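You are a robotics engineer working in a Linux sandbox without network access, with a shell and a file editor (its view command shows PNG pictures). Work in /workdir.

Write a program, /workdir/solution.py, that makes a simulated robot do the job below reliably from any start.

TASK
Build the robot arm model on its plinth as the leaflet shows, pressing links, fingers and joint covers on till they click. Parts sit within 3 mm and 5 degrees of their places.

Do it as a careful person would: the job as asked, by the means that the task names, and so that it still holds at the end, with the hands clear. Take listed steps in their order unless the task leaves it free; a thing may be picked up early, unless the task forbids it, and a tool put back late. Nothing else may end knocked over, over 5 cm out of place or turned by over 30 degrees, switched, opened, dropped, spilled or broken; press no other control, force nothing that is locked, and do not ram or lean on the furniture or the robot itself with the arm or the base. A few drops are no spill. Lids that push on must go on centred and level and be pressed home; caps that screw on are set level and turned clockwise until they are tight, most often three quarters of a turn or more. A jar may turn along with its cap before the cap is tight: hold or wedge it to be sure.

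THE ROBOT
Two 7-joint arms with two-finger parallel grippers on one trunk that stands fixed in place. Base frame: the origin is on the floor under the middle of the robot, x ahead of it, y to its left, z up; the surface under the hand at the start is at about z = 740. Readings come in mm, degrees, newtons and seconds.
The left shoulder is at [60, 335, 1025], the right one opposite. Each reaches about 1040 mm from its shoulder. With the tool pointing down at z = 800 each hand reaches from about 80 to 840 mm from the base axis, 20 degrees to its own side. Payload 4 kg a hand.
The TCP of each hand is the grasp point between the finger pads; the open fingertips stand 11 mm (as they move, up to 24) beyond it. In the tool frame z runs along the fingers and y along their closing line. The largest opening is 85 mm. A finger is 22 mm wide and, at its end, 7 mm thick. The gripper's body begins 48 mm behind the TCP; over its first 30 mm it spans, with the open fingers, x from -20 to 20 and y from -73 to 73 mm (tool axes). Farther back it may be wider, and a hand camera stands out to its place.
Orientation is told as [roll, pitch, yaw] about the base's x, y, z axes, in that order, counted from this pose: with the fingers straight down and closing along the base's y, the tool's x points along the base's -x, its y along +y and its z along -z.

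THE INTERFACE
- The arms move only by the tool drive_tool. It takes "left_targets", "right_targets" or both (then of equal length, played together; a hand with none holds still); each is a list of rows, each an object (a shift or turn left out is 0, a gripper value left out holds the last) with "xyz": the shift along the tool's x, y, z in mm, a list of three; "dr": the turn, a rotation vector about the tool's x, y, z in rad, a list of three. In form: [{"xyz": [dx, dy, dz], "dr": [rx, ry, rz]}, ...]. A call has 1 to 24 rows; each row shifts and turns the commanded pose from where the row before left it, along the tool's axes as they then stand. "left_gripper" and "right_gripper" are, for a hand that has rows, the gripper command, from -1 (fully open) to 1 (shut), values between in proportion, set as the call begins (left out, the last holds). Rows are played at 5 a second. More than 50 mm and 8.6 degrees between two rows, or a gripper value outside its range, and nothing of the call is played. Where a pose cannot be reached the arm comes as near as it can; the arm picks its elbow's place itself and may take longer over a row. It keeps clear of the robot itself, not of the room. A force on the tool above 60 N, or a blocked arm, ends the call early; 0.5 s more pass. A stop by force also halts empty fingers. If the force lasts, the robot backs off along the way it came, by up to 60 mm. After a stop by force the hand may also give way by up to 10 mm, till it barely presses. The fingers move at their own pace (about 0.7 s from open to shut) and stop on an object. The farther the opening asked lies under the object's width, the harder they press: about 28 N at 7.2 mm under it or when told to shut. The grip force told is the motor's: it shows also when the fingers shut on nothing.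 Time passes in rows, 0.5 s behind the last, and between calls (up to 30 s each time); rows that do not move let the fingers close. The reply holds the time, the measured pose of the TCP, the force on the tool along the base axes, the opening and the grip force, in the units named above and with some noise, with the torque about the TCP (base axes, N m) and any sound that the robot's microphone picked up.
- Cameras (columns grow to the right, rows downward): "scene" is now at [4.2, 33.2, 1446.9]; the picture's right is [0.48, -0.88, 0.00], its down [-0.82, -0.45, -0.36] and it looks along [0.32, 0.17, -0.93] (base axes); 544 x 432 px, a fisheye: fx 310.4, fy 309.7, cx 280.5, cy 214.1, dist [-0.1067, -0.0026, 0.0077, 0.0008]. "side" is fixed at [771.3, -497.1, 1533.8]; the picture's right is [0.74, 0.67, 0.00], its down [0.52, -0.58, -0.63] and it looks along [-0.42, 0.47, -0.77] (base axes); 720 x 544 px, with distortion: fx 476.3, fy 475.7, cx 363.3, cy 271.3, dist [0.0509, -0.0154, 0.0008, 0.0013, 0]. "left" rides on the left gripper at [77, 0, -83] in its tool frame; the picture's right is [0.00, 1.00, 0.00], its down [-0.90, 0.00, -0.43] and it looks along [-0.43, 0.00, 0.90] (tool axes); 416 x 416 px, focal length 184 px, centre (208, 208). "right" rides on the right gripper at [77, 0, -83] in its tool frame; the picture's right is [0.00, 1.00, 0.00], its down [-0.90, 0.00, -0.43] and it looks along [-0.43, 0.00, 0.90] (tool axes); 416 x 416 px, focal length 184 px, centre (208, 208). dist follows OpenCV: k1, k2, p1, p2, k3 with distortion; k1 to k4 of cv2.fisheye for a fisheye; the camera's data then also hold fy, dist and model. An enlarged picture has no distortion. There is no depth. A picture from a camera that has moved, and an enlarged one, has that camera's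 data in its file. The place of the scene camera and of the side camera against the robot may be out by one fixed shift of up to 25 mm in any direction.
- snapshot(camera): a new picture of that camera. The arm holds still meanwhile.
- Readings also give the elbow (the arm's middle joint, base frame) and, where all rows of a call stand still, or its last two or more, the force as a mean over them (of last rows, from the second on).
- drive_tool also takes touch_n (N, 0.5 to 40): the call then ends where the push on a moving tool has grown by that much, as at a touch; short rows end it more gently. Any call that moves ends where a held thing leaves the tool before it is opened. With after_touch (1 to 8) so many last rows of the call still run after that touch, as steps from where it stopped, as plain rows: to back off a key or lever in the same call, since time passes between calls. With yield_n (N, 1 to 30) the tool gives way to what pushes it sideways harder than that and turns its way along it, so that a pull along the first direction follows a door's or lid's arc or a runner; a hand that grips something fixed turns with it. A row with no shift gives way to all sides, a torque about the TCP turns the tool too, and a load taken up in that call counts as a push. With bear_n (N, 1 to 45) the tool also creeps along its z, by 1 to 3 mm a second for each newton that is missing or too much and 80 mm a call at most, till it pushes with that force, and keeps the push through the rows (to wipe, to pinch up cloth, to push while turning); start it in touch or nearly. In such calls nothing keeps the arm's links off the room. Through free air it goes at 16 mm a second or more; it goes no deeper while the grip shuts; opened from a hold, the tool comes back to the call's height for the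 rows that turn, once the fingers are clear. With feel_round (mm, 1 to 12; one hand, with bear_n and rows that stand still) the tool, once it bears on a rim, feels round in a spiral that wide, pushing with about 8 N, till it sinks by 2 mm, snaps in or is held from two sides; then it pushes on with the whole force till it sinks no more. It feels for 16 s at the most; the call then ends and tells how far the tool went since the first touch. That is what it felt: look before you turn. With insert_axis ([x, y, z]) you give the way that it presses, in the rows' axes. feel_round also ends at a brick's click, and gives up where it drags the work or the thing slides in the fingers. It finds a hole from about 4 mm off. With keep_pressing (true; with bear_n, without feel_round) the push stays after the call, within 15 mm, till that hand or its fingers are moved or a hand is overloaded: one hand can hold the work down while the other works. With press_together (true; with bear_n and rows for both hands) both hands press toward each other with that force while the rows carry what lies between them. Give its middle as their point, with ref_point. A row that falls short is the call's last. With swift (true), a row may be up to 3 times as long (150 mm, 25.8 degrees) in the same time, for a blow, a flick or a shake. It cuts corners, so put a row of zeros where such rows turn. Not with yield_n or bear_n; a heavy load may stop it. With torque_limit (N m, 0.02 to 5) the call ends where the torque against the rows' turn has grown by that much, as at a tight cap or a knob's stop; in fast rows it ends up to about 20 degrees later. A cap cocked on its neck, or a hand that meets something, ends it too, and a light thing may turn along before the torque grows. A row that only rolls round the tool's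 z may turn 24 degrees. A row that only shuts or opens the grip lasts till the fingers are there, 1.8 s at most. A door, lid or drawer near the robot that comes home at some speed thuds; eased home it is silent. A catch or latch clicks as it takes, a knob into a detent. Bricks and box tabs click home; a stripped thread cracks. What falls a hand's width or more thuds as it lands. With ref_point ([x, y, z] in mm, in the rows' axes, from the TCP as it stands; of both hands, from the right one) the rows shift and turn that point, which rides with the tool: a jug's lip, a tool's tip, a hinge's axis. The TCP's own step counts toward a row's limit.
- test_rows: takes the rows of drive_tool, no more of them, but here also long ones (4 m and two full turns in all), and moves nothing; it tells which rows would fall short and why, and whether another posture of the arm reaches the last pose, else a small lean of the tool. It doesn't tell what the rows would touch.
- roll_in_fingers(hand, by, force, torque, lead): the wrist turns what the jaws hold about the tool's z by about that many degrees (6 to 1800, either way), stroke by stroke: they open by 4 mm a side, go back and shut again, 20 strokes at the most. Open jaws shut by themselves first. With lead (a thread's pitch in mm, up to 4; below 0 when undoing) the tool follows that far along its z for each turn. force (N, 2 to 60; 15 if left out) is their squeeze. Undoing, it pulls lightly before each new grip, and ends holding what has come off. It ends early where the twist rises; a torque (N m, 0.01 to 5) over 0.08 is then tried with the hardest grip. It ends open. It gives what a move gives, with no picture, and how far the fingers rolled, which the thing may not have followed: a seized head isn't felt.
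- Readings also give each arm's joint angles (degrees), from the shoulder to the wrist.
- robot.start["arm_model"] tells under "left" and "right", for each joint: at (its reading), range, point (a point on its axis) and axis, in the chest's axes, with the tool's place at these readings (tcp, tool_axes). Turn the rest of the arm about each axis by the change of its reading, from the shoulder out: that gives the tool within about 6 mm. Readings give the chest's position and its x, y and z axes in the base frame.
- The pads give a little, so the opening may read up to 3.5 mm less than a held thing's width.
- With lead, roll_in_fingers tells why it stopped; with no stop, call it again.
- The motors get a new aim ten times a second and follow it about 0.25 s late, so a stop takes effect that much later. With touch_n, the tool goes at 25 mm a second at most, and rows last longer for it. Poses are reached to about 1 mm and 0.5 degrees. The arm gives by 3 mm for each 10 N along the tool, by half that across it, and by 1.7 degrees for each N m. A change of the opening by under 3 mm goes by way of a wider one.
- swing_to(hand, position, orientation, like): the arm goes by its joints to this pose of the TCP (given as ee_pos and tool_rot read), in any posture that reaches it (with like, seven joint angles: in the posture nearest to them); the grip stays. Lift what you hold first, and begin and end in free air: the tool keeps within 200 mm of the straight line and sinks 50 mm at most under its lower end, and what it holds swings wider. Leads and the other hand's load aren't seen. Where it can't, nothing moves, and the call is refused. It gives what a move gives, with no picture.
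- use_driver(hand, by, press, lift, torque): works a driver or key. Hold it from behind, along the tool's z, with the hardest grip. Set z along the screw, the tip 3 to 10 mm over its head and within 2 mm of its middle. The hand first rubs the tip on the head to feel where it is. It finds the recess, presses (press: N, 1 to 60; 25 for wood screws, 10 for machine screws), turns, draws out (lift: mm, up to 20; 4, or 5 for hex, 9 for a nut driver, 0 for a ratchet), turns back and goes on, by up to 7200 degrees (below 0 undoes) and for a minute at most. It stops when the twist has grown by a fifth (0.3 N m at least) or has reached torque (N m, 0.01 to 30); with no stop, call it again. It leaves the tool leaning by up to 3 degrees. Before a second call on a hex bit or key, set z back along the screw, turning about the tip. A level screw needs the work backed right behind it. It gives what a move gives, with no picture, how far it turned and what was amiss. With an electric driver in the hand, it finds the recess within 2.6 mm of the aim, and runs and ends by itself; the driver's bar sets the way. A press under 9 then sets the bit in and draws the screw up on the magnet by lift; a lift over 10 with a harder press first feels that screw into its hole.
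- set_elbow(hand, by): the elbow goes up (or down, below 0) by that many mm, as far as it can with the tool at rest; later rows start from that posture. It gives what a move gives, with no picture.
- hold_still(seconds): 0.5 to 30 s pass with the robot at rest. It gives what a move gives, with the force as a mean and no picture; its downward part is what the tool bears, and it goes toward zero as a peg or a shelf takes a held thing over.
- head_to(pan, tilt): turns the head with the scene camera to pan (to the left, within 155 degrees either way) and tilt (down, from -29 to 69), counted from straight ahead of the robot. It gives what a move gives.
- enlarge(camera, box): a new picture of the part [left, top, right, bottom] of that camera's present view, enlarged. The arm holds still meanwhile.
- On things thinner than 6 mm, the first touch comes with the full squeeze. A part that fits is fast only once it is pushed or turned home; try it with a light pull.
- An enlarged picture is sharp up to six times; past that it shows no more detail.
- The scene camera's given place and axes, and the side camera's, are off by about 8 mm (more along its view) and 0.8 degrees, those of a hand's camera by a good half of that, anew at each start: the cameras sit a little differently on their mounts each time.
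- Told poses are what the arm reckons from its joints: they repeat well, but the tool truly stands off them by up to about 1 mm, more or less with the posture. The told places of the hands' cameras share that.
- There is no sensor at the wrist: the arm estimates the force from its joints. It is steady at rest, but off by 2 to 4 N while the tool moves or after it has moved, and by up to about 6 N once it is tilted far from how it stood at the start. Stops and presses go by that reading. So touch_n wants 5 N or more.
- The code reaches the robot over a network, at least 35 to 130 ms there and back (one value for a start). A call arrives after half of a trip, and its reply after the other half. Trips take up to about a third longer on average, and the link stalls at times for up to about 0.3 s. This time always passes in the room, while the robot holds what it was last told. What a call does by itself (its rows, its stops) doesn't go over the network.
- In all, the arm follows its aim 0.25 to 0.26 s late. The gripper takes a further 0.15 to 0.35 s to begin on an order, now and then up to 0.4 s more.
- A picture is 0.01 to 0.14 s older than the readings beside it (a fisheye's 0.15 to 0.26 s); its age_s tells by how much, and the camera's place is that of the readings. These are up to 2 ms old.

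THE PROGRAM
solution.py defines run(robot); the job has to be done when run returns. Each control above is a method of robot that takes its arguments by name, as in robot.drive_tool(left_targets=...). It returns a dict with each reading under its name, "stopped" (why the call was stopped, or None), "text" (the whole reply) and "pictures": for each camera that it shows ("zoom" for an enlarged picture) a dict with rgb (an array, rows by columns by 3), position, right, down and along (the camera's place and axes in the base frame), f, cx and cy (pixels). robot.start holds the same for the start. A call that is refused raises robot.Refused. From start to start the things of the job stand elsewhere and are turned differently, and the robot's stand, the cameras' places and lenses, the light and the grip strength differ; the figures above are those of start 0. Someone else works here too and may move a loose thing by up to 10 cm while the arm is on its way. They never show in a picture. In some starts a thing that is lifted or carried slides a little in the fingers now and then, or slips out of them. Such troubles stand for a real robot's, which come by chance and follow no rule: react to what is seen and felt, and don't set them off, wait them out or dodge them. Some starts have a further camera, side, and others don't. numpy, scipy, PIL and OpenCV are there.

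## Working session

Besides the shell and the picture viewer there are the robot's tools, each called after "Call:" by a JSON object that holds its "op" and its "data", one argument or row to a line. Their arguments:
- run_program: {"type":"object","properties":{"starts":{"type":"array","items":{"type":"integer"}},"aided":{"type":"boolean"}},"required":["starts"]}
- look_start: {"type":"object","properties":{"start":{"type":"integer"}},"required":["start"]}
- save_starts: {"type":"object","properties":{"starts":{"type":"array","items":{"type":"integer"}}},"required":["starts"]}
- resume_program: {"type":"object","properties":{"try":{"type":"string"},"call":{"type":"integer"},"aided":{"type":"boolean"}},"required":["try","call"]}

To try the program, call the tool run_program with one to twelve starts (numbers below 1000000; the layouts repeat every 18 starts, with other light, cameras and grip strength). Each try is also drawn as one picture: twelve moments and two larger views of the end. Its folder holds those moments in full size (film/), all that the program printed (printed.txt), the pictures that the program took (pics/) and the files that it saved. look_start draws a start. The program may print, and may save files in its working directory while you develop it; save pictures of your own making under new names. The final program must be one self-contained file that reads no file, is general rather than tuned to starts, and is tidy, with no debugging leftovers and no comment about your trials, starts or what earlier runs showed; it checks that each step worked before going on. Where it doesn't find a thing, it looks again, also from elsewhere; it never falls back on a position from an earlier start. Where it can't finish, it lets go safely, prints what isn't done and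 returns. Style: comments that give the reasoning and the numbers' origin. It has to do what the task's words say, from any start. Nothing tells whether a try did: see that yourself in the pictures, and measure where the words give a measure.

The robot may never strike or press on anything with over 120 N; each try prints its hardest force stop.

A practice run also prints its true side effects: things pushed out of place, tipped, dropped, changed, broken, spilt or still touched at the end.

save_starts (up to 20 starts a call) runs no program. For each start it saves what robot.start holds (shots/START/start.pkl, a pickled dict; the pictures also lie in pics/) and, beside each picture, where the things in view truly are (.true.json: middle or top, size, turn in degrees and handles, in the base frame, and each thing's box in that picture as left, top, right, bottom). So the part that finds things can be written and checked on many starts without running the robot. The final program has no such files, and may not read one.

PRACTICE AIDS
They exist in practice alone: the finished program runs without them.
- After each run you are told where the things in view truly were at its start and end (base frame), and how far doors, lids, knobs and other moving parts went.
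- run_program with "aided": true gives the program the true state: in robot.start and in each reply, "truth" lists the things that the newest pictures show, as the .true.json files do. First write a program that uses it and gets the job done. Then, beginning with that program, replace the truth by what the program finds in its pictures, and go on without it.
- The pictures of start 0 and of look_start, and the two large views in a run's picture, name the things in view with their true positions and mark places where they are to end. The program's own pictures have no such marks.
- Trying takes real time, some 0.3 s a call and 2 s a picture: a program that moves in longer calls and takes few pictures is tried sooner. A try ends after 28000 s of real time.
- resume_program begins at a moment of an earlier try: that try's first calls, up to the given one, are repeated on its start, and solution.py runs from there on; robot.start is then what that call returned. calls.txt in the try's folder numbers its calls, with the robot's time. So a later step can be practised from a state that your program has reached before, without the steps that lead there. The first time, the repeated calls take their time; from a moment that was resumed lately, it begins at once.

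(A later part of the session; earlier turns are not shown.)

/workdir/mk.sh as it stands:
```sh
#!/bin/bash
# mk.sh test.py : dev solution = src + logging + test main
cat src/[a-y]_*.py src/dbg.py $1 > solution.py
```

```bash
cd /workdir && cat src/i_move.py; cat src/dbg.py; cat tmp/x.py; cat tmp/drop.py
```

```text
# --------------------------------------------------------------------------------------
# Picking parts up and moving them about the table
# --------------------------------------------------------------------------------------

HOVER = 70.0        # mm over a grip: the camera's axis crosses the tool's 78 mm beyond the TCP
EMPTY = 5.0         # the thinnest grip is 11 mm, and the pads give 3.5 mm
TILTS = (0, 25, 45, 60, 70, 76, 82, 90, 135, 180)       # ways to set a part down, the best first
LIFT = 45.0         # clears the highest lying part, the post with its 31 mm


class Handler(Surveyor):
    def grip_posture(self, space, T, hold, least):
        """The joint angles for coming down on a part at T with that gap to all else, or None."""
        grip = T @ hold.G
        q = space.reach(grip, hold.opening, least, at_table=True)
        above = None if q is None else space.chain.refine(shift(HOVER * hold.back(T)) @ grip, q)
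        if above is not None and space.chain.within(above, 0.7) and space.gap(above, hold.opening) >= least:
            return q
        return None

    def can_grip(self, *arguments):
        return self.grip_posture(*arguments) is not None

    def come_near(self, arm, goal, away):
        """Goes to a pose that is shifted away from the goal, in the posture that leads to it."""
        start, q = shift(away) @ goal, arm.chain.solve(goal)
        self.travel(arm, start, None if q is None else arm.chain.refine(start, q))

    def take(self, arm, thing, hold, lift=LIFT):
        """Picks a part up, after a last look if it lies flat. False if it lay elsewhere: plan anew."""
        room, name, back = self.room, thing.kind.name, hold.back(thing.T)
        self.park(arm.other())
        self.come_near(arm, thing.T @ hold.G, HOVER * back)
        arm.go(arm.aim, opening=hold.opening)
        if room.lies_flat(thing) and self.look_at(arm, thing) > 14:
            return False
        grip = thing.T @ hold.G
        if Space(room, arm, but=[thing]).reach(grip, hold.opening, 1.5, at_table=True) is None:
            return False
        room.forget(thing)      # if anything goes wrong from here on, it has to be found again
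        arm.settle(shift(back * (thing.kind.thick + 4 if room.lies_flat(thing) else 35)) @ grip, within=0.6)
        if arm.move(grip, touch_n=9, rest=1) and apart(arm.now(), grip)[0] > 2.5:
            raise Trouble(f"the fingers met something on the way down to the {name}")
        arm.grip(0)
        if not max(hold.width - 8, EMPTY) < arm.opening() < hold.width + 4:
            arm.grip(hold.opening)
            raise Trouble(f"the fingers missed the {name}")
        arm.load, arm.hold = Thing(thing.kind, inv(arm.now()) @ thing.T), hold
        arm.load.T[1, 3] = inv(hold.G)[1, 3]        # the jaws centre it
        arm.go(shift(0, 0, lift) @ arm.aim, step=15)
        self.check_load(arm)
        return True

    def check_load(self, arm):
        if arm.opening() < EMPTY:
            raise Trouble(f"the {arm.load.kind.name} slipped out of the fingers")

    def put(self, arm, T):
        """Lays the held part down at T."""
        grip = T @ inv(arm.load.T)
        self.come_near(arm, grip, LIFT * Z)
        self.check_load(arm)
        self.set_down(arm, grip)

    def set_down(self, arm, grip):
        """Lowers the held part till it touches, lets go, and looks how it has come to lie."""
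        room = self.room
        arm.move(grip, touch_n=9, rest=1)
        self.check_load(arm)
        thing = Thing(arm.load.kind, arm.now() @ arm.load.T)
        arm.grip(arm.hold.opening)
        arm.load, room.lost_at = None, thing.middle()
        arm.go(shift(HOVER * arm.hold.back(thing.T)) @ arm.aim, step=10 if thing.tilt() > 8 else 20)
        if thing.tilt() > 8:
            self.examine(thing.middle(), thing.kind.colour)
        else:
            thing.T = levelled(thing.T, room.level)
            room.add(thing)
            self.look_at(arm, thing)

    def plan_carry(self, thing, places):
        """An arm, a hold and a place, or None: as early a place as can be, with little turn of the wrist."""
        spaces = [Space(self.room, arm, but=[thing], parked=True) for arm in self.arms]
        for least in (10, 3):
            for _, holds in itertools.groupby(carrying_holds(thing.kind), lambda hold: abs(hold.lean)):
                picks = [(space, hold, q) for hold in holds for space in spaces
                         if (q := self.grip_posture(space, thing.T, hold, least)) is not None]
                for T in itertools.islice(places(thing), 300) if picks else ():
                    ways = [(np.abs(q - end).max() + 100 * hold.rank, space.arm, hold) for space, hold, q in picks
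                            if (end := self.grip_posture(space, T, hold, 8)) is not None]
                    if ways:
                        return *min(ways, key=lambda way: way[0])[1:], T
        return None

    def plan_turn(self, thing, tilts=TILTS):
        """An arm, a grip and a pose for a part however it lies, or None."""
        picks = []
        for arm in self.arms:
            space = Space(self.room, arm, but=[thing], parked=True)
            for grip in pinches(thing):
                if (q := self.grip_posture(space, thing.T, grip, 2.5)) is not None:
                    gap = min(space.gap(q, grip.opening, at_table=True), 10)
                    across_body = max(-arm.chain.side * thing.middle()[1], 0)
                    cost = slant(grip.back(thing.T)) / 2 + 8 * grip.rank - 2 * gap + across_body / 8
                    picks.append((cost, space, grip))
        return self.plan_laying(thing, picks, self.free_places, tilts)

    def plan_laying(self, thing, picks, places, tilts=TILTS):
        """Of these (cost, space, grip), the one that sets the part down as nearly face up as a hand can
        lean. Let go so, it drops on its back, or it stands on edge and the next grip does the rest."""
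        poses = list(itertools.islice(places(thing), 80)) if picks else []
        for tilt in tilts:
            options = []
            for cost, space, grip in picks:
                lying = tipped(thing.kind, grip, tilt)
                low, lean = undersides(lying @ grip.G, grip.opening), slant(-(lying @ grip.G)[:3, 2])
                drop = max(0, 1.5 - low[:2].min(), 6 - low[2:].min())
                height = Thing(thing.kind, lying).corners()[:, 2].max()
                # A long part must not be left standing on end: it could fall any way.
                if drop < 6 and lean < STEEPEST and (height < 70 or tilt < 80):
                    over_grip = height - low[:2].mean()
                    options.append((cost + lean / 2 + 2 * drop + over_grip / 3, space, grip, shift(0, 0, drop) @ lying))
            for _, space, grip, lying in sorted(options, key=lambda option: option[0])[:8]:
                for T in poses:
                    if self.can_grip(space, T @ lying, grip, 10):
                        return space.arm, grip, T @ lying
        return None

    def carry(self, thing, places):
        """Moves a part toward lying flat at one of places(thing). False if no hand can do that."""
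        plan = self.plan_carry(thing, places) if self.room.lies_flat(thing) else None
        plan = plan or self.plan_turn(thing)
        if plan:
            arm, hold, T = plan
            log('CARRY', thing.kind.name, arm.name, type(hold).__name__, 'w', round(hold.width), 'lean', round(slant(-(thing.T @ hold.G)[:3, 2])), round(slant(-(T @ hold.G)[:3, 2])), 'tilt', round(thing.tilt()), round(slant(T[:3, 2])), thing.middle(), '->', apply(T, thing.kind.middle))  #DEV
            if self.take(arm, thing, hold):
                self.put(arm, T)
        return bool(plan)

    def tidy(self):
        """Finds the missing parts and lays the fallen ones flat, as far as that can be done."""
        room = self.room
        for _ in range(8):
            self.search()
            if not any(self.carry(thing, self.free_places) for thing in room.loose if not room.lies_flat(thing)):
                return

    def free_places(self, thing):
        """Poses for the part, pegs up, with room all round: the near and the roomy ones first."""
        room, kind = self.room, thing.kind
        taken = cKDTree(np.vstack([room.points(but=[thing]), *(other.points() for other in room.reserved)])[:, :2])
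        spots = box(range(270, 720, 25), range(-300, 400, 25), (room.level,))
        edge = np.array([room.inside(spot) for spot in spots]) - kind.radius
        rim, found = hull(kind.points[:, :2]), []
        rim = np.vstack([np.linspace(a, b, 1 + int(np.linalg.norm(b - a) / 8))
                         for a, b in zip(rim, np.roll(rim, -1, 0))] + [kind.middle[:2]])
        for yaw in [0] if kind in COVERS and room.lies_flat(thing) else range(-135, 181, 45):
            T = turn(Z, heading(thing.T) + yaw) @ shift(-kind.middle * (1, 1, 0))
            gap = np.minimum(edge, taken.query(spots[:, None, :2] + rim @ T[:2, :2].T + T[:2, 3])[0].min(1))
            cost = (np.linalg.norm(spots - thing.middle(), axis=1) + abs(yaw) / 2
                    - 5 * np.minimum(gap, 50) - 2 * np.minimum(edge, 110))
            found += [(c, shift(spot) @ T) for c, spot in zip(cost[gap > 18], spots[gap > 18])]
        return [T for _, T in sorted(found, key=lambda pair: pair[0])]

# ---- dev only
import pickle as _pk, time as _tm
np.set_printoptions(precision=2,suppress=True,linewidth=170)
def log(*a):
    with open('log.txt','a') as f: print(*a,file=f)
def _rec(control,a,r):
    if isinstance(r,dict): r=dict(r,pictures={k:dict(p,rgb=cv2.imencode('.png',np.ascontiguousarray(p['rgb']))[1]) for k,p in (r.get('pictures') or {}).items()})
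    with open('rec.pkl','ab') as f: _pk.dump((control,a,r),f)
_init=Rig.__init__
def _init2(self,robot):
    _rec('start',{},robot.start); _init(self,robot)
Rig.__init__=_init2
_call=Rig.call
_n=[0]
def _logged(self,control,**a):
    try: r=_call(self,control,**a)
    except self.robot.Refused as e:
        log('   REFUSED',control,e); _rec(control,a,str(e)); raise
    _n[0]+=1; _rec(control,a,r)
    self.truth=r.get('truth',getattr(self,'truth',None))
    if control in('enlarge','snapshot'): return r
    h=a.get('hand') or ('left' if 'left_targets' in a else 'right')
    ex=[l[:170] for l in r['text'].split('\n') if not l.startswith(('left_','right_','chest','head','time','left joints','right joints','stopped','stops so','hardest','tru'))]
    o={k:v for k,v in a.items() if 'targets' not in k and k not in('position','orientation','like','hand','insert_axis')}
    log('   #%d %.1f %s %s'%(_n[0],r['time'],control[:5],h[0]),len(a.get(h+'_targets',[])),{k:round(v,2) for k,v in o.items()} or '',r[h+'_ee_pos'],r[h+'_tool_rot'],'F',r[h+'_force'],'w',r[h+'_grip_width'],r[h+'_gripper_force'],'q',[round(x) for x in r[h+'_joint angles']],(r['stopped'] or '')[:110],ex or '')
    return r
Rig.call=_logged
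def dump(name,o): _pk.dump(o,open(name+'.pkl','wb'))
def vd(v): return dict(rgb=v.rgb.astype(np.uint8),right=v.told[:3,0],down=v.told[:3,1],along=v.told[:3,2],position=v.told[:3,3],f=v.f,cx=v.centre[0]+.5,cy=v.centre[1]+.5,hidden=v.hidden,err=inv(v.told)@v.T)
_NAMES={"model plinth":PLINTH,"shoulder post":POST,"upper arm link":UPPER,"forearm link":FORE,"gripper body":BODY,"gripper finger":FINGER,"large joint cover":LARGE,"medium joint cover":MEDIUM,"small joint cover":SMALL}
def check(b,thing):
    tr=[t for t in getattr(b.rig,'truth',None) or [] if _NAMES.get(t['name']) is thing.kind]
    if not tr: return ''
    c=apply(thing.T,(thing.kind.corners.min(0)+thing.kind.corners.max(0))/2)
    t=min(tr,key=lambda t:np.linalg.norm(c-t['centre']))
    return 'TRUTH d %s yaw %s tilt %s'%((c-t['centre']).round(1),t.get('yaw'),t.get('tilt'))
_shown=[0]
def show(name,views,things,around=()):
    ims=[]
    for v in views:
        im=(255*(np.clip(v.rgb[...,::-1],0,255)/255)**.7).astype(np.uint8).copy()
        for t in things:
            ar=[*around,*(p for o in things if o is not t for p in o.pieces())]
            pts,_=rim_points(v,t.T,t.kind,ar)
            for u in v.project(apply(t.T,pts)): cv2.circle(im,tuple(np.round(u*16).astype(int).tolist()),14,(0,0,255),-1,cv2.LINE_AA,4)
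            p,n,e,_=match(v,t.T,t.kind,0.5,ar)
            if len(p):
                for u,x in zip(e,np.sum((v.project(apply(t.T,p))-e)*n,1)):
                    if abs(x)<1: cv2.circle(im,tuple(np.round(u*16).astype(int).tolist()),14,(0,255,255),-1,cv2.LINE_AA,4)
        ims.append(im)
    _shown[0]+=1
    n='v%03d_%s_%d'%(_shown[0],name,_n[0])
    cv2.imwrite(n+'.jpg',np.hstack(ims)); dump(n,dict(views=[vd(v) for v in views],things=[(t.kind.name,t.T) for t in things],around=list(around)))
def examined(b,views,kinds,spot,thing):
    tr=[t for t in getattr(b.rig,'truth',None) or [] if _NAMES.get(t['name']) in kinds and np.linalg.norm(spot-t['centre'])<90]
    log('EXAMINE',spot,len(views),thing and (thing.kind.name,round(thing.tilt()),thing.middle(),'low',round(thing.corners()[:,2].min()-b.room.level,1),check(b,thing)),'' if thing else [(t['name'],t['centre'],t['tilt']) for t in tr])
    dump('ex%d'%_n[0],dict(views=[vd(v) for v in views],kinds=[k.name for k in kinds],truth=tr,spot=spot,room=room_state(b.room),found=thing and (thing.kind.name,thing.T)))
def room_state(r):
    return dict(level=r.level,outline=r.outline,tall=r.tall,low=r.low,loose=[(t.kind.name,t.T) for t in r.loose],plinth=r.plinth and r.plinth.T,built=len(r.built),lost_at=r.lost_at)
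_run=run
_binit=Builder.__init__
def _b2(self,robot):
    global B; B=self; _binit(self,robot)
Builder.__init__=_b2
_work=Builder.work
def _w2(self):
    import traceback
    try: _work(self)
    except Trouble as t: log('TROUBLE',len(self.room.built),t); raise
    except Exception: log('CRASH',traceback.format_exc()); raise
Builder.work=_w2
_print=print
def print(*a,**k):
    if k or not str(a[0]).startswith('Starting'): _print(*a,**k)
def verdict():
    B.rig.call('snapshot',camera='scene'); tr=B.rig.truth
    if not tr: return
    out=[]
    for s in B.room.built:
        t=B.room.placed(s); c=apply(t.T,(t.kind.corners.min(0)+t.kind.corners.max(0))/2)
        out.append(round(float(min([np.linalg.norm(c-x['centre']) for x in tr if _NAMES.get(x['name']) is s.kind],default=-1)),1))
    log('VERDICT',out)
def run(robot):
    _run(robot); verdict()
_rng=[None]; _dropped=collections.Counter()
def _drop(arm,why):
    _dropped[len(B.room.built)]+=1
    log('DROP',why,arm.load.kind.name,arm.now()[:3,3],'tilt',round(slant((arm.now()@arm.load.T)[:3,2])))
    arm.grip(min(85,arm.hold.width+14)); arm.drive([{'xyz':[0,0,-55]},{},{},{}],swift=True); arm.aim=arm.now(); arm.grip(0)
    raise Trouble('dev drop')
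def _roll(arm,p):
    if _rng[0] is None: _rng[0]=np.random.default_rng(SEED+int(abs(arm.rig.robot.start['left_ee_pos'][0])*10))
    return arm.load and arm.load.kind is not PLINTH and not _dropped[len(B.room.built)] and _rng[0].random()<p
_travel=Space.travel
def _t2(self,goal,q=None):
    arm=self.arm
    if slant(-goal[:3,2])>70 and _roll(arm,P1):
        q=self.chain.solve(goal) if q is None else q
        way=np.array([arm.joints(),*(self.route(q,18,.4) or self.route(q,10,.25))]); L=np.r_[0,np.cumsum(np.abs(np.diff(way,axis=0)).max(1))]; u=_rng[0].uniform(.35,.97)*L[-1]
        for k in way[1:][L[1:]<u]: arm.swing(k)
        arm.swing(np.array([np.interp(u,L,c) for c in way.T])); _drop(arm,'route')
    _travel(self,goal,q)
Space.travel=_t2
_measure=Builder.measure
def _m2(self,step,order):
    if _roll(self.presser,P2): _drop(self.presser,'look')
    _measure(self,step,order)
Builder.measure=_m2
SEED,P1,P2=1,.5,.25
```

```bash
cd /workdir && cat src/j_build.py; cat tmp/hl.sh
```

```text
# --------------------------------------------------------------------------------------
# Building
#
# The pegs stand level and the plinth is light: a push on a peg would tip it over. So the model
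# is set sideways to the robot, the left hand presses each part on, and the right hand backs the
# joint from behind with its shut fingers.
# --------------------------------------------------------------------------------------

def brace_pose(step):
    """The helper's pose in the plinth's frame: pointing 20 degrees down, which keeps its wrist
    high, with the upper edge of the fingertips on the joint's axis."""
    back = step.backing.seat
    x, y, _ = apply(inv(back), step.seat[:3, 3])
    return back @ shift(x, y, 0) @ turn(Z, 90) @ turn(Y, -20) @ shift(-11, 0, -tip_length(0))


def look_poses(step):
    """The presser's two poses (plinth's frame) from which the held part does not hide its seat."""
    if step.host is None:       # the label shows only from well back
        away, aside = 30 * Z - 160 * Y, 85 * X
    else:
        away = (12 * Z if step.hold.lean else 0) - (55 if step.kind is LARGE else 42) * Y
        aside = (40 + 0.65 * step.hold.width) * (X if abs(np.sin(np.radians(step.hold.side))) > 0.7 else Z)
    return [shift(away + side * aside) @ step.seat @ step.hold.G for side in (1, -1)]


def swept_gap(way, points):
    """The least level distance from the points to the plinth at any of these poses."""
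    outside = np.abs([apply(inv(T), points)[:, :2] for T in way]) - (75, 56)
    return np.linalg.norm(np.maximum(outside, 0), axis=2).min(initial=np.inf)


class Builder(Handler):
    def __init__(self, robot):
        super().__init__(robot)
        self.presser, self.helper = self.arms
        self.oriented = False

    def workable(self, T):
        """Whether both arms reach all their poses, clear of all else, with the plinth at T."""
        room = self.room
        spaces = [Space(room, arm, but=room.things(), parked=True) for arm in self.arms]
        for step in STEPS:
            seated = T @ step.seat @ step.hold.G
            q = spaces[0].reach(seated, step.hold.width, 12)
            if q is None:
                return False
            for look in look_poses(step):
                k = self.presser.chain.refine(T @ look, q)
                if k is None or not self.presser.chain.within(k, 0.4) or spaces[0].gap(k, step.hold.width) < 12:
                    return False
            if step.backing and spaces[1].reach(T @ brace_pose(step), 0, 12) is None:
                return False
        return True

    def way_to(self, T):
        """The plinth's poses from where it stands to T, at most 12 mm and 6 degrees apart."""
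        start = levelled(self.room.plinth.T, self.room.level)
        move, yaw = T[:3, 3] - start[:3, 3], heading(inv(start) @ T)
        n = int(max(np.linalg.norm(move) / 12, abs(yaw) / 6)) + 1
        return [shift(move * k / n) @ start @ turn(Z, yaw * k / n) for k in range(n + 1)]

    def in_the_way(self, way):
        """The loose parts within 15 mm of the plinth's way."""
        return [thing for thing in self.room.loose if swept_gap(way, thing.points()[::4]) < 15]

    def choose_site(self):
        """A pose for the plinth with its label to the left hand, about midway between the arms."""
        room, sites = self.room, []
        fixed = room.points(but=room.things())
        fixed = fixed[fixed[:, 2] < room.level + 50]
        least = min(15, swept_gap([room.plinth.T], fixed) - 2)
        if abs(heading(room.plinth.T)) > 170 and least > 10 and self.workable(room.plinth.T):
            return levelled(room.plinth.T, room.level)
        for x, y, yaw in itertools.product(range(440, 660, 20), range(-150, 200, 20), (180, 172, 188)):
            T = shift(x, y, room.level) @ turn(Z, yaw)
            way = self.way_to(T)
            on_table = min(map(room.inside, apply(T, box((-75, 75), (-56, 56), (0,))))) > 30
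            if on_table and swept_gap(way, fixed) > least:
                sites.append((np.hypot(x - 510, 0.6 * (y + 10)) + 4 * abs(yaw - 180) + 50 * len(self.in_the_way(way)), T))
        for _, T in sorted(sites, key=lambda site: site[0]):
            if self.workable(T):
                return T
        raise Trouble("there is no room to build the model")

    def reserve(self, way):
        """Keeps the plinth's way free, and the room for the finished model at its end."""
        self.room.reserved = [*(Thing(step.kind, way[-1] @ step.seat) for step in STEPS),
                              *(Thing(PLINTH, T) for T in way[::-2])]

    def handy_places(self, thing):
        """Poses in which the presser could pick the part up even beside the finished model."""
        step = next(step for step in STEPS if step.kind is thing.kind)
        space = Space(self.room, self.presser, but=[thing], more=self.room.reserved, parked=True)
        for T in self.free_places(thing):
            if any(self.can_grip(space, spun, step.hold, 16) for spun in self.spins(thing.kind, T)):
                yield T

    @staticmethod
    def spins(kind, T):
        """A round cover may be taken as turned any way."""
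        if kind not in COVERS:
            return [T]
        return [shift(T[:3, 3]) @ turn(Z, yaw) for yaw in (0, 30, -30, 60, -60, 90, -90, 120, -120, 150, -150, 180)]

    def slide_plinth(self, way):
        """Takes the plinth as far along the way as one grip allows. It is heavy for a grip at its
        edge, so it is kept 3 mm over the table."""
        room, options = self.room, []
        for hold, arm in itertools.product(carrying_holds(PLINTH), self.arms):
            space = Space(room, arm, but=[room.plinth], parked=True)
            q, reached = self.grip_posture(space, way[0], hold, 8), 0
            while q is not None and reached < len(way):
                q = arm.chain.refine(way[reached] @ hold.G, q)
                if q is None or not arm.chain.within(q, 0.9) or space.gap(q, hold.opening) < 8:
                    break
                reached += 1
            options.append((reached, arm, hold))
        reached, arm, hold = max(options, key=lambda option: option[0])
        log('SLIDE', arm.name, hold.side, hold.lean, reached, len(way))  #DEV
        if reached < 2:
            raise Trouble("no hand can move the plinth")
        if not self.take(arm, room.plinth, hold, lift=3):
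            raise Trouble("the plinth is not where it was")
        grips = [T @ inv(arm.load.T) for T in way[1:reached]]
        arm.go(*(shift(0, 0, 3) @ grip for grip in grips))
        self.set_down(arm, grips[-1])

    def set_up_plinth(self):
        room, site = self.room, self.choose_site()
        log('SITE', site[:3, 3], heading(site))  #DEV
        for _ in range(20):
            distance, angle = apart(room.plinth.T, site)
            if distance < 8 and angle < 3:
                return self.reserve([room.plinth.T])
            way = self.way_to(site)
            self.reserve(way)
            if not (blocking := self.in_the_way(way)):
                self.slide_plinth(way)
            elif not any(self.carry(thing, self.handy_places) for thing in blocking):
                break
        raise Trouble("the plinth does not get to where it can be worked on")

    def shut_in(self, thing):
        """Whether the model, as it will stand when the part is needed, keeps the hands off it."""
        room = self.room
        last = max(k for k, step in enumerate(STEPS) if step.kind is thing.kind)
        holds = [hold for hold in carrying_holds(thing.kind) if abs(hold.lean) <= 20 and hold.width > 17]

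        def open_with(model):
            spaces = [Space(room, arm, but=room.loose, more=model, parked=True) for arm in self.arms]
            return any(self.can_grip(space, thing.T, hold, 10) for hold in holds for space in spaces)

        return not open_with(room.reserved[:last]) and open_with([])

    def clear_site(self):
        for _ in STEPS:
            if not any(self.carry(thing, self.handy_places) for thing in self.room.loose if self.shut_in(thing)):
                return

    def pick_up(self, step):
        """Takes the step's part with the presser; first has it laid handier if that is needed."""
        room = self.room
        for _ in range(8):
            things = sorted((thing for thing in room.loose if thing.kind is step.kind), key=lambda t: -t.T[1, 3])
            if not things:
                raise Lost(f"the {step.name} is not to be seen")
            for thing in filter(room.lies_flat, things):
                space = Space(room, self.presser, but=[thing], parked=True)
                T = next((T for T in self.spins(thing.kind, thing.T) if self.can_grip(space, T, step.hold, 7)), None)
                if T is not None:
                    thing.T = T
                    if self.take(self.presser, thing, step.hold):
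                        return
                    break
            else:
                if not any(self.carry(thing, self.handy_places) for thing in things):
                    break
        raise Trouble(f"the {step.name} cannot be picked up")

    def brace(self, step):
        """Sets the helper's shut fingertips 1 mm behind the joint; the post rocks that far."""
        if not step.backing:
            return
        arm, goal = self.helper, self.room.plinth.T @ brace_pose(step)
        back = self.room.plinth.T[:3, 1]
        if arm.opening() > 3:
            arm.grip(0)
        if apart(arm.now(), goal)[0] > 40:
            self.come_near(arm, goal, 30 * back)
        arm.settle(shift(5 * back) @ goal, within=0.7, step=10)
        arm.go(shift(-4 * back) @ arm.aim, rest=1, step=2)

    def unbrace(self, step):
        if step.backing:
            self.helper.go(shift(25 * self.room.plinth.T[:3, 1]) @ self.helper.aim, step=10)

    def measure(self, step, order):
        """Looks at the seat from both sides, and at the held part."""
        room, arm, views, seen = self.room, self.presser, [], False
        for look in look_poses(step)[::order]:
            arm.go(room.plinth.T @ look, rest=1, step=25)
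            self.check_load(arm)
            seen = self.find_load(arm) or seen
            views.append(self.model_view(arm))
            if len(room.built) > 1:
                views.append(self.model_view(arm, apply(room.plinth.T @ step.seat, box((-28, 28), (-28, 28), (0,)))))
        if not seen:
            raise Trouble(f"the {step.name} cannot be made out in the fingers")
        if not self.find_model(views):
            raise Trouble("the model is not where it was")

    def press(self, step, seated):
        """Pushes the tool toward the pose at which the part is home, in short steps.

        Returns "click", or "firm" if it came to a stop there in silence, or else None.
        """
        room, arm = self.room, self.presser
        way = room.plinth.T[:3, :3] @ step.way
        before = shift(-way * (step.depth + 3)) @ seated
        arm.go(shift(-way * 15) @ before, step=25)
        arm.settle(before, step=8)
        start, idle = arm.aim, arm.force()
        self.rig.heard = ""
        for depth in [step.depth / 2 + 3, *np.arange(step.depth + 2, step.depth + 16, 1.5)]:
            stop = arm.move(shift(way * depth) @ start, step=2, rest=2)
            push, short = (idle - arm.force()) @ way, (seated[:3, 3] - arm.now()[:3, 3]) @ way
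            log('PRESS', round(depth - step.depth - 3, 1), 'short', round(short, 1), 'push', round(push, 1), self.rig.heard.split(), 'side', apply(inv(seated), arm.now()[:3, 3]))  #DEV
            # A click takes 1 to 6 N; more than that, short of the seat, means a miss.
            if stop or "snap" in self.rig.heard or push > (15 if short < 3.5 and step.host else 8):
                break
        if "snap" in self.rig.heard or (short < 3.5 and push > 8):
            arm.move(shift(way * min(depth, step.depth + 3)) @ start, step=2)
            return "click" if "snap" in self.rig.heard else "firm"
        arm.move(start, step=3, touch_n=12)
        return None

    def draw_back(self, step):
        arm = self.presser
        arm.go(arm.aim @ shift(0, 0, -20), step=8)
        self.unbrace(step)
        arm.go(arm.aim @ shift(0, 0, -50), step=20, rest=1)

    def seen_home(self, step):
        """Whether the presser's camera shows the part at its seat: its own colour over its face,
        or for a grey cover, not the colour of the link that it hides."""
        thing = self.room.placed(step)
        view = self.model_view(self.presser, thing.corners())
        plate, scale = step.kind.solid[0], view.scale(thing.middle())
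        face = view.mask([apply(thing.T, plate[plate[:, 2] == step.kind.thick])])
        face = cv2.erode(face, disc(4 * scale)) > view.mask(view.hidden, 2)
        if step.kind in COVERS:
            shown = 1 - colour_mask(view, step.host.kind.colour, scale)
        else:
            shown = colour_mask(view, step.kind.colour, scale)
        log('HOME', step.name, round(float(shown[face].mean()), 2))  #DEV
        show('home', [view], [thing])  #DEV
        return shown[face].sum() > 0.8 * face.sum()

    def push_home(self, step):
        """Presses with the shut fingertips on a part that is on its peg but has not clicked."""
        kind, arm = step.kind, self.presser
        front = kind.thick + sum(length for x, y, _, length in kind.pegs if (x, y) == (0, 0))
        tips = Hold(kind, (0, 0), step.hold.side, step.hold.lean, width=2, lift=front)
        arm.grip(0)
        self.brace(step)
        felt = self.press(step, self.room.plinth.T @ step.seat @ tips.G)
        self.draw_back(step)
        return felt

    def build(self, step):
        room, arm = self.room, self.presser
        self.pick_up(step)
        seated = room.plinth.T @ step.seat @ step.hold.G
        self.come_near(arm, seated, (room.plinth.T @ look_poses(step)[0] - seated)[:3, 3])
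        for order in (1, -1, 1, -1):
            self.measure(step, order)
            self.brace(step)
            felt = self.press(step, room.plinth.T @ step.seat @ inv(arm.load.T))
            if felt or arm.opening() < EMPTY:
                break
            self.unbrace(step)
        else:
            raise Trouble(f"the {step.name} does not go home")
        arm.grip(step.hold.width + 9)
        arm.load, room.lost_at = None, arm.now()[:3, 3]
        room.built.append(step)
        self.draw_back(step)
        # A click is word enough if the model cannot be made out.
        found = self.find_model([self.model_view(arm)])
        if not (self.seen_home(step) if found else felt == "click"):
            room.built.remove(step)
            raise Trouble(f"the {step.name} is not in its place")
        if not found:
            raise Trouble("the model is not where it was")
        # The post only stands in its hole; every other part has to click.
        if step.host and felt != "click" and self.push_home(step) != "click":
            print(f"The {step.name} is pressed on, but no click was heard.")

    def work(self):
        """Does what is left of the job."""
        room = self.room
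        if self.oriented:
            self.recover()
            self.find_plinth(self.views_all_over())
        else:
            self.get_bearings()
            self.oriented = True
        self.tidy()
        if not room.built:
            self.set_up_plinth()
            self.clear_site()
        for step in STEPS[len(room.built):]:
            log('STEP', step.name)  #DEV
            self.build(step)
        self.park(*self.arms)

    def recover(self):
        """After trouble: draws the hands back, and lays down what they still hold."""
        room = self.room
        for arm in self.arms:
            arm.aim = arm.now()
            if arm.load and arm.opening() < EMPTY:
                arm.load, room.lost_at = None, arm.aim[:3, 3]
            elif arm.load and arm.load.kind is PLINTH:
                arm.grip(arm.hold.opening)
                arm.load = None
            space, back = Space(room, arm), arm.aim @ shift(0, 0, -60)
            q = arm.chain.refine(back, arm.joints())
            if arm.aim[2, 3] < room.level + 230 and q is not None and (
                    space.gap(q, arm.opening()) > min(space.gap(arm.joints(), arm.opening()) - 3, 10)):
                arm.move(back, touch_n=15)
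        for arm in filter(lambda arm: arm.load, self.arms):
            thing, picks = Thing(arm.load.kind, arm.now() @ arm.load.T), [(0, Space(room, arm, parked=True), arm.hold)]
            plan = self.plan_laying(thing, picks, self.handy_places) or self.plan_laying(thing, picks, self.free_places)
            if not plan:
                raise Trouble(f"there is no place to lay the {thing.kind.name} down")
            self.park(arm.other())
            self.put(arm, plan[2])

    def give_up(self):
        """Lets go of whatever is held, on the table, and takes the hands away."""
        try:
            self.recover()
        except (Trouble, self.rig.robot.Refused):
            for arm in filter(lambda arm: arm.load, self.arms):
                arm.move(shift(0, 0, self.room.level - arm.now()[2, 3]) @ arm.now(), touch_n=8)
                arm.grip(arm.hold.opening)
                arm.load = None
                arm.move(arm.aim @ shift(0, 0, -60), touch_n=15)
        with contextlib.suppress(Trouble, self.rig.robot.Refused):
            self.park(*self.arms)


def run(robot):
    builder = Builder(robot)
    troubles = collections.Counter()        # by the number of steps that were done
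    while max(troubles.values(), default=0) < 18:
        try:
            builder.work()
            print("The model is built.")
            return
        except Exception as trouble:        # whatever it was, the way on is to look again
            troubles[len(builder.room.built)] += getattr(trouble, "weight", 3)
            print(f"Starting anew after {len(builder.room.built)} parts: {trouble}")
    builder.give_up()
    print("Not done:", ", ".join(step.name for step in STEPS[len(builder.room.built):]) or "clearing the hands")
#!/bin/bash
# hl.sh run [from-pattern] [n]: high-level log
grep -v '^   #' runs/$1/log.txt | grep -v '^IDENT\|^CAL\|^SURV\|^BEAR\|^LOAD\|^MODEL\|^LOOK\|^PRESS' | sed 's/np.float64//g; s/array//g; s/\.0\b//g; s/  */ /g' | awk -v p="${2:-.}" '$0~p{f=1} f' | cut -c1-150 | head -${3:-40}
```

```bash
cd /workdir && ./mk.sh tmp/x.py && python3 -m py_compile solution.py && cp -r src /tmp/src_023
```

```text
(no output)
```

Call:
{"op": "run_program", "data": {
  "starts": [3,12,25,29,18,19],
  "aided": true
}}

```text
start 3: the program ran to its end; ended at 1217 s after 695 calls; force stops 0; side effects: none; picture: runs/023_start3/film.png
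truly, at the start (base frame, mm): model plinth middle [404.0, 156.0, 753.0], turned -7.0 degrees; shoulder post middle [554.0, 282.0, 755.0], turned 106.0 degrees; upper arm link middle [402.0, 315.0, 753.0], turned -108.0 degrees; forearm link middle [589.0, 115.0, 752.0], turned -23.0 degrees; gripper body middle [331.0, -24.0, 751.0], turned 166.0 degrees; gripper finger middle [687.0, -317.0, 746.0], turned 57.0 degrees; gripper finger middle [601.0, -21.0, 746.0], turned -161.0 degrees; large joint cover middle [448.0, -150.0, 746.0], turned 110.0 degrees; medium joint cover middle [532.0, -213.0, 746.0], turned -158.0 degrees; small joint cover middle [451.0, -364.0, 746.0], turned 112.0 degrees; robot model leaflet middle [809.0, 39.0, 873.0], turned -96.0 degrees
truly, at the end (base frame, mm): model plinth middle [501.0, -30.0, 753.0], turned -180.0 degrees; shoulder post middle [520.0, -49.0, 795.0], turned -180.0 degrees; upper arm link middle [535.0, -30.0, 862.0], turned -180.0 degrees; forearm link middle [502.0, -13.0, 918.0], turned -180.0 degrees; gripper body middle [446.0, 0.0, 915.0], turned -180.0 degrees; gripper finger middle [429.0, 8.0, 877.0], turned -180.0 degrees; gripper finger middle [463.0, 8.0, 877.0], turned -180.0 degrees; large joint cover middle [519.0, -22.0, 817.0], turned 5.0 degrees; medium joint cover middle [554.0, -5.0, 909.0], turned -1.0 degrees; small joint cover middle [446.0, 9.0, 930.0], turned 5.0 degrees; orange t-shirt middle [503.0, -566.0, 756.0], its own corners (two of the hem, then the upper outer ends) [[363.0, -657.0, 742.0], [474.0, -529.0, 741.0], [523.0, -534.0, 745.0], [305.0, -587.0, 749.0]], the middle of its top edge [492.0, -460.0, 743.0], 33% lying open
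The model is built.

start 12: the program ran to its end; ended at 602 s after 404 calls; force stops 0; side effects: none; picture: runs/023_start12/film.png
truly, at the start (base frame, mm): model plinth middle [483.0, -61.0, 753.0], turned 61.0 degrees; shoulder post middle [414.0, 108.0, 755.0], turned -104.0 degrees; upper arm link middle [360.0, 310.0, 753.0], turned -90.0 degrees; forearm link middle [642.0, 303.0, 752.0], turned -172.0 degrees; gripper body middle [580.0, -310.0, 751.0], turned -3.0 degrees; gripper finger middle [474.0, -240.0, 746.0], turned 26.0 degrees; gripper finger middle [353.0, -264.0, 746.0], turned 99.0 degrees; large joint cover middle [572.0, 121.0, 746.0], turned -13.0 degrees; medium joint cover middle [398.0, -194.0, 746.0], turned 176.0 degrees; small joint cover middle [638.0, -207.0, 746.0], turned -110.0 degrees; orange t-shirt middle [503.0, -466.0, 756.0], its own corners (two of the hem, then the upper outer ends) [[363.0, -557.0, 742.0], [474.0, -429.0, 741.0], [524.0, -434.0, 745.0], [306.0, -487.0, 749.0]], the middle of its top edge [492.0, -360.0, 743.0], 33% lying open; robot model leaflet middle [794.0, 26.0, 873.0], turned -97.0 degrees
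truly, at the end (base frame, mm): model plinth middle [521.0, -10.0, 753.0], turned 180.0 degrees; shoulder post middle [539.0, -29.0, 795.0], turned 180.0 degrees; upper arm link middle [554.0, -10.0, 861.0], turned 180.0 degrees; forearm link middle [522.0, 7.0, 918.0], turned 180.0 degrees; gripper body middle [580.0, -315.0, 751.0], turned -4.0 degrees; gripper finger middle [474.0, -240.0, 746.0], turned 26.0 degrees; gripper finger middle [353.0, -264.0, 746.0], turned 99.0 degrees; large joint cover middle [572.0, 121.0, 746.0], turned -13.0 degrees; medium joint cover middle [398.0, -194.0, 746.0], turned 176.0 degrees; small joint cover middle [638.0, -207.0, 746.0], turned -110.0 degrees; orange t-shirt middle [503.0, -466.0, 756.0], its own corners (two of the hem, then the upper outer ends) [[363.0, -557.0, 742.0], [474.0, -429.0, 741.0], [524.0, -434.0, 745.0], [306.0, -487.0, 749.0]], the middle of its top edge [492.0, -360.0, 743.0], 33% lying open
Not done: gripper body, inner finger, outer finger, small cover, medium cover, large cover

start 25: the program ran to its end; ended at 1480 s after 823 calls; force stops 0; side effects: none; picture: runs/023_start25/film.png
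truly, at the start (base frame, mm): model plinth middle [545.0, -38.0, 753.0], turned -99.0 degrees; shoulder post middle [391.0, 17.0, 755.0], turned -59.0 degrees; upper arm link middle [416.0, 212.0, 753.0], turned 138.0 degrees; forearm link middle [644.0, 104.0, 752.0], turned -180.0 degrees; gripper body middle [362.0, -93.0, 751.0], turned -94.0 degrees; gripper finger middle [458.0, -428.0, 746.0], turned -48.0 degrees; gripper finger middle [434.0, -163.0, 746.0], turned -179.0 degrees; large joint cover middle [497.0, -249.0, 746.0], turned 151.0 degrees; medium joint cover middle [695.0, -31.0, 746.0], turned -122.0 degrees; small joint cover middle [683.0, -289.0, 746.0], turned -157.0 degrees
truly, at the end (base frame, mm): model plinth middle [521.0, -50.0, 753.0], turned -180.0 degrees; shoulder post middle [539.0, -70.0, 795.0], turned -180.0 degrees; upper arm link middle [554.0, -50.0, 862.0], turned -180.0 degrees; forearm link middle [521.0, -33.0, 918.0], turned -180.0 degrees; gripper body middle [465.0, -20.0, 916.0], turned -180.0 degrees; gripper finger middle [448.0, -12.0, 878.0], turned -180.0 degrees; gripper finger middle [482.0, -12.0, 878.0], turned -180.0 degrees; large joint cover middle [539.0, -43.0, 817.0], turned 1.0 degrees; medium joint cover middle [573.0, -25.0, 909.0], turned -3.0 degrees; small joint cover middle [465.0, -11.0, 930.0], turned 179.0 degrees; orange t-shirt middle [553.0, -616.0, 756.0], its own corners (two of the hem, then the upper outer ends) [[413.0, -707.0, 742.0], [525.0, -579.0, 741.0], [574.0, -584.0, 745.0], [356.0, -637.0, 749.0]], the middle of its top edge [542.0, -510.0, 743.0], 33% lying open
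The model is built.

start 29: the program ran to its end; ended at 1087 s after 637 calls; force stops 0; side effects: none; picture: runs/023_start29/film.png
truly, at the start (base frame, mm): model plinth middle [415.0, 56.0, 753.0], turned -102.0 degrees; shoulder post middle [339.0, 204.0, 755.0], turned -112.0 degrees; upper arm link middle [297.0, 326.0, 753.0], turned 94.0 degrees; forearm link middle [516.0, 289.0, 752.0], turned -120.0 degrees; gripper body middle [278.0, 46.0, 751.0], turned 50.0 degrees; gripper finger middle [407.0, -136.0, 746.0], turned -113.0 degrees; gripper finger middle [528.0, -105.0, 746.0], turned 50.0 degrees; large joint cover middle [260.0, -109.0, 746.0], turned -177.0 degrees; medium joint cover middle [550.0, 94.0, 746.0], turned 95.0 degrees; small joint cover middle [532.0, -253.0, 746.0], turned -66.0 degrees; robot model leaflet middle [773.0, 114.0, 873.0], turned -92.0 degrees; orange t-shirt middle [453.0, -466.0, 756.0], its own corners (two of the hem, then the upper outer ends) [[313.0, -557.0, 742.0], [424.0, -429.0, 741.0], [474.0, -434.0, 745.0], [256.0, -487.0, 749.0]], the middle of its top edge [442.0, -360.0, 743.0], 33% lying open
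truly, at the end (base frame, mm): model plinth middle [520.0, 9.0, 753.0], turned 180.0 degrees; shoulder post middle [538.0, -11.0, 795.0], turned 180.0 degrees; upper arm link middle [553.0, 9.0, 861.0], turned 180.0 degrees; forearm link middle [521.0, 26.0, 918.0], turned 180.0 degrees; gripper body middle [465.0, 39.0, 916.0], turned 180.0 degrees; gripper finger middle [482.0, 47.0, 877.0], turned 180.0 degrees; gripper finger middle [448.0, 47.0, 877.0], turned 180.0 degrees; large joint cover middle [538.0, 16.0, 817.0], turned 1.0 degrees; medium joint cover middle [573.0, 33.0, 909.0], turned 20.0 degrees; small joint cover middle [465.0, 49.0, 930.0], turned -176.0 degrees; orange t-shirt middle [453.0, -466.0, 756.0], its own corners (two of the hem, then the upper outer ends) [[313.0, -557.0, 742.0], [424.0, -429.0, 741.0], [474.0, -434.0, 745.0], [256.0, -487.0, 749.0]], the middle of its top edge [442.0, -360.0, 743.0], 33% lying open
The model is built.

start 18: the program ran to its end; ended at 2420 s after 1363 calls; force stops 0; side effects: none; picture: runs/023_start18/film.png
truly, at the start (base frame, mm): model plinth middle [476.0, 7.0, 753.0], turned -89.0 degrees; shoulder post middle [599.0, -57.0, 755.0], turned 15.0 degrees; upper arm link middle [349.0, 302.0, 753.0], turned -47.0 degrees; forearm link middle [330.0, 85.0, 752.0], turned -136.0 degrees; gripper body middle [302.0, -147.0, 751.0], turned 51.0 degrees; gripper finger middle [690.0, -250.0, 746.0], turned -21.0 degrees; gripper finger middle [346.0, -299.0, 746.0], turned -86.0 degrees; large joint cover middle [250.0, -321.0, 746.0], turned 21.0 degrees; medium joint cover middle [457.0, -121.0, 746.0], turned 99.0 degrees; small joint cover middle [481.0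, -234.0, 746.0], turned -62.0 degrees; robot model leaflet middle [765.0, 7.0, 873.0], turned -92.0 degrees
truly, at the end (base frame, mm): model plinth middle [596.0, -64.0, 753.0], turned 169.0 degrees; shoulder post middle [610.0, -86.0, 795.0], turned 169.0 degrees; upper arm link middle [629.0, -69.0, 862.0], turned 169.0 degrees; forearm link middle [600.0, -47.0, 917.0], turned 169.0 degrees; gripper body middle [547.0, -23.0, 915.0], turned 169.0 degrees; gripper finger middle [470.0, -72.0, 746.0], turned 31.0 degrees; gripper finger middle [566.0, -19.0, 877.0], turned 169.0 degrees; large joint cover middle [615.0, -59.0, 817.0], turned 168.0 degrees; medium joint cover middle [653.0, -49.0, 909.0], turned 171.0 degrees; small joint cover middle [549.0, -14.0, 929.0], turned 170.0 degrees; orange t-shirt middle [453.0, -516.0, 756.0], its own corners (two of the hem, then the upper outer ends) [[313.0, -607.0, 742.0], [425.0, -479.0, 741.0], [474.0, -484.0, 745.0], [256.0, -537.0, 749.0]], the middle of its top edge [442.0, -410.0, 743.0], 33% lying open
The model is built.

start 19: the program ran to its end; ended at 1415 s after 792 calls; force stops 0; side effects: none; picture: runs/023_start19/film.png
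truly, at the start (base frame, mm): model plinth middle [545.0, 96.0, 753.0], turned -144.0 degrees; shoulder post middle [352.0, 45.0, 755.0], turned -103.0 degrees; upper arm link middle [451.0, 333.0, 753.0], turned 135.0 degrees; forearm link middle [603.0, 377.0, 752.0], turned -77.0 degrees; gripper body middle [444.0, -94.0, 751.0], turned -165.0 degrees; gripper finger middle [620.0, -180.0, 746.0], turned -99.0 degrees; gripper finger middle [375.0, -99.0, 746.0], turned 156.0 degrees; large joint cover middle [303.0, -154.0, 746.0], turned -119.0 degrees; medium joint cover middle [409.0, 204.0, 746.0], turned -33.0 degrees; small joint cover middle [507.0, -201.0, 746.0], turned 164.0 degrees; orange t-shirt middle [503.0, -416.0, 756.0], its own corners (two of the hem, then the upper outer ends) [[363.0, -507.0, 742.0], [474.0, -379.0, 741.0], [523.0, -384.0, 745.0], [305.0, -437.0, 749.0]], the middle of its top edge [492.0, -310.0, 743.0], 33% lying open; robot model leaflet middle [800.0, 23.0, 873.0], turned -90.0 degrees
truly, at the end (base frame, mm): model plinth middle [539.0, 30.0, 753.0], turned -180.0 degrees; shoulder post middle [558.0, 11.0, 795.0], turned -180.0 degrees; upper arm link middle [573.0, 31.0, 861.0], turned -180.0 degrees; forearm link middle [541.0, 47.0, 918.0], turned -180.0 degrees; gripper body middle [485.0, 60.0, 915.0], turned -180.0 degrees; gripper finger middle [468.0, 68.0, 877.0], turned -180.0 degrees; gripper finger middle [502.0, 68.0, 877.0], turned -180.0 degrees; large joint cover middle [558.0, 38.0, 817.0], turned -1.0 degrees; medium joint cover middle [593.0, 55.0, 909.0], turned 69.0 degrees; small joint cover middle [484.0, 69.0, 930.0], turned 1.0 degrees; orange t-shirt middle [503.0, -416.0, 756.0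], its own corners (two of the hem, then the upper outer ends) [[363.0, -507.0, 742.0], [474.0, -379.0, 741.0], [523.0, -384.0, 745.0], [305.0, -437.0, 749.0]], the middle of its top edge [492.0, -310.0, 743.0], 33% lying open
The model is built.
```

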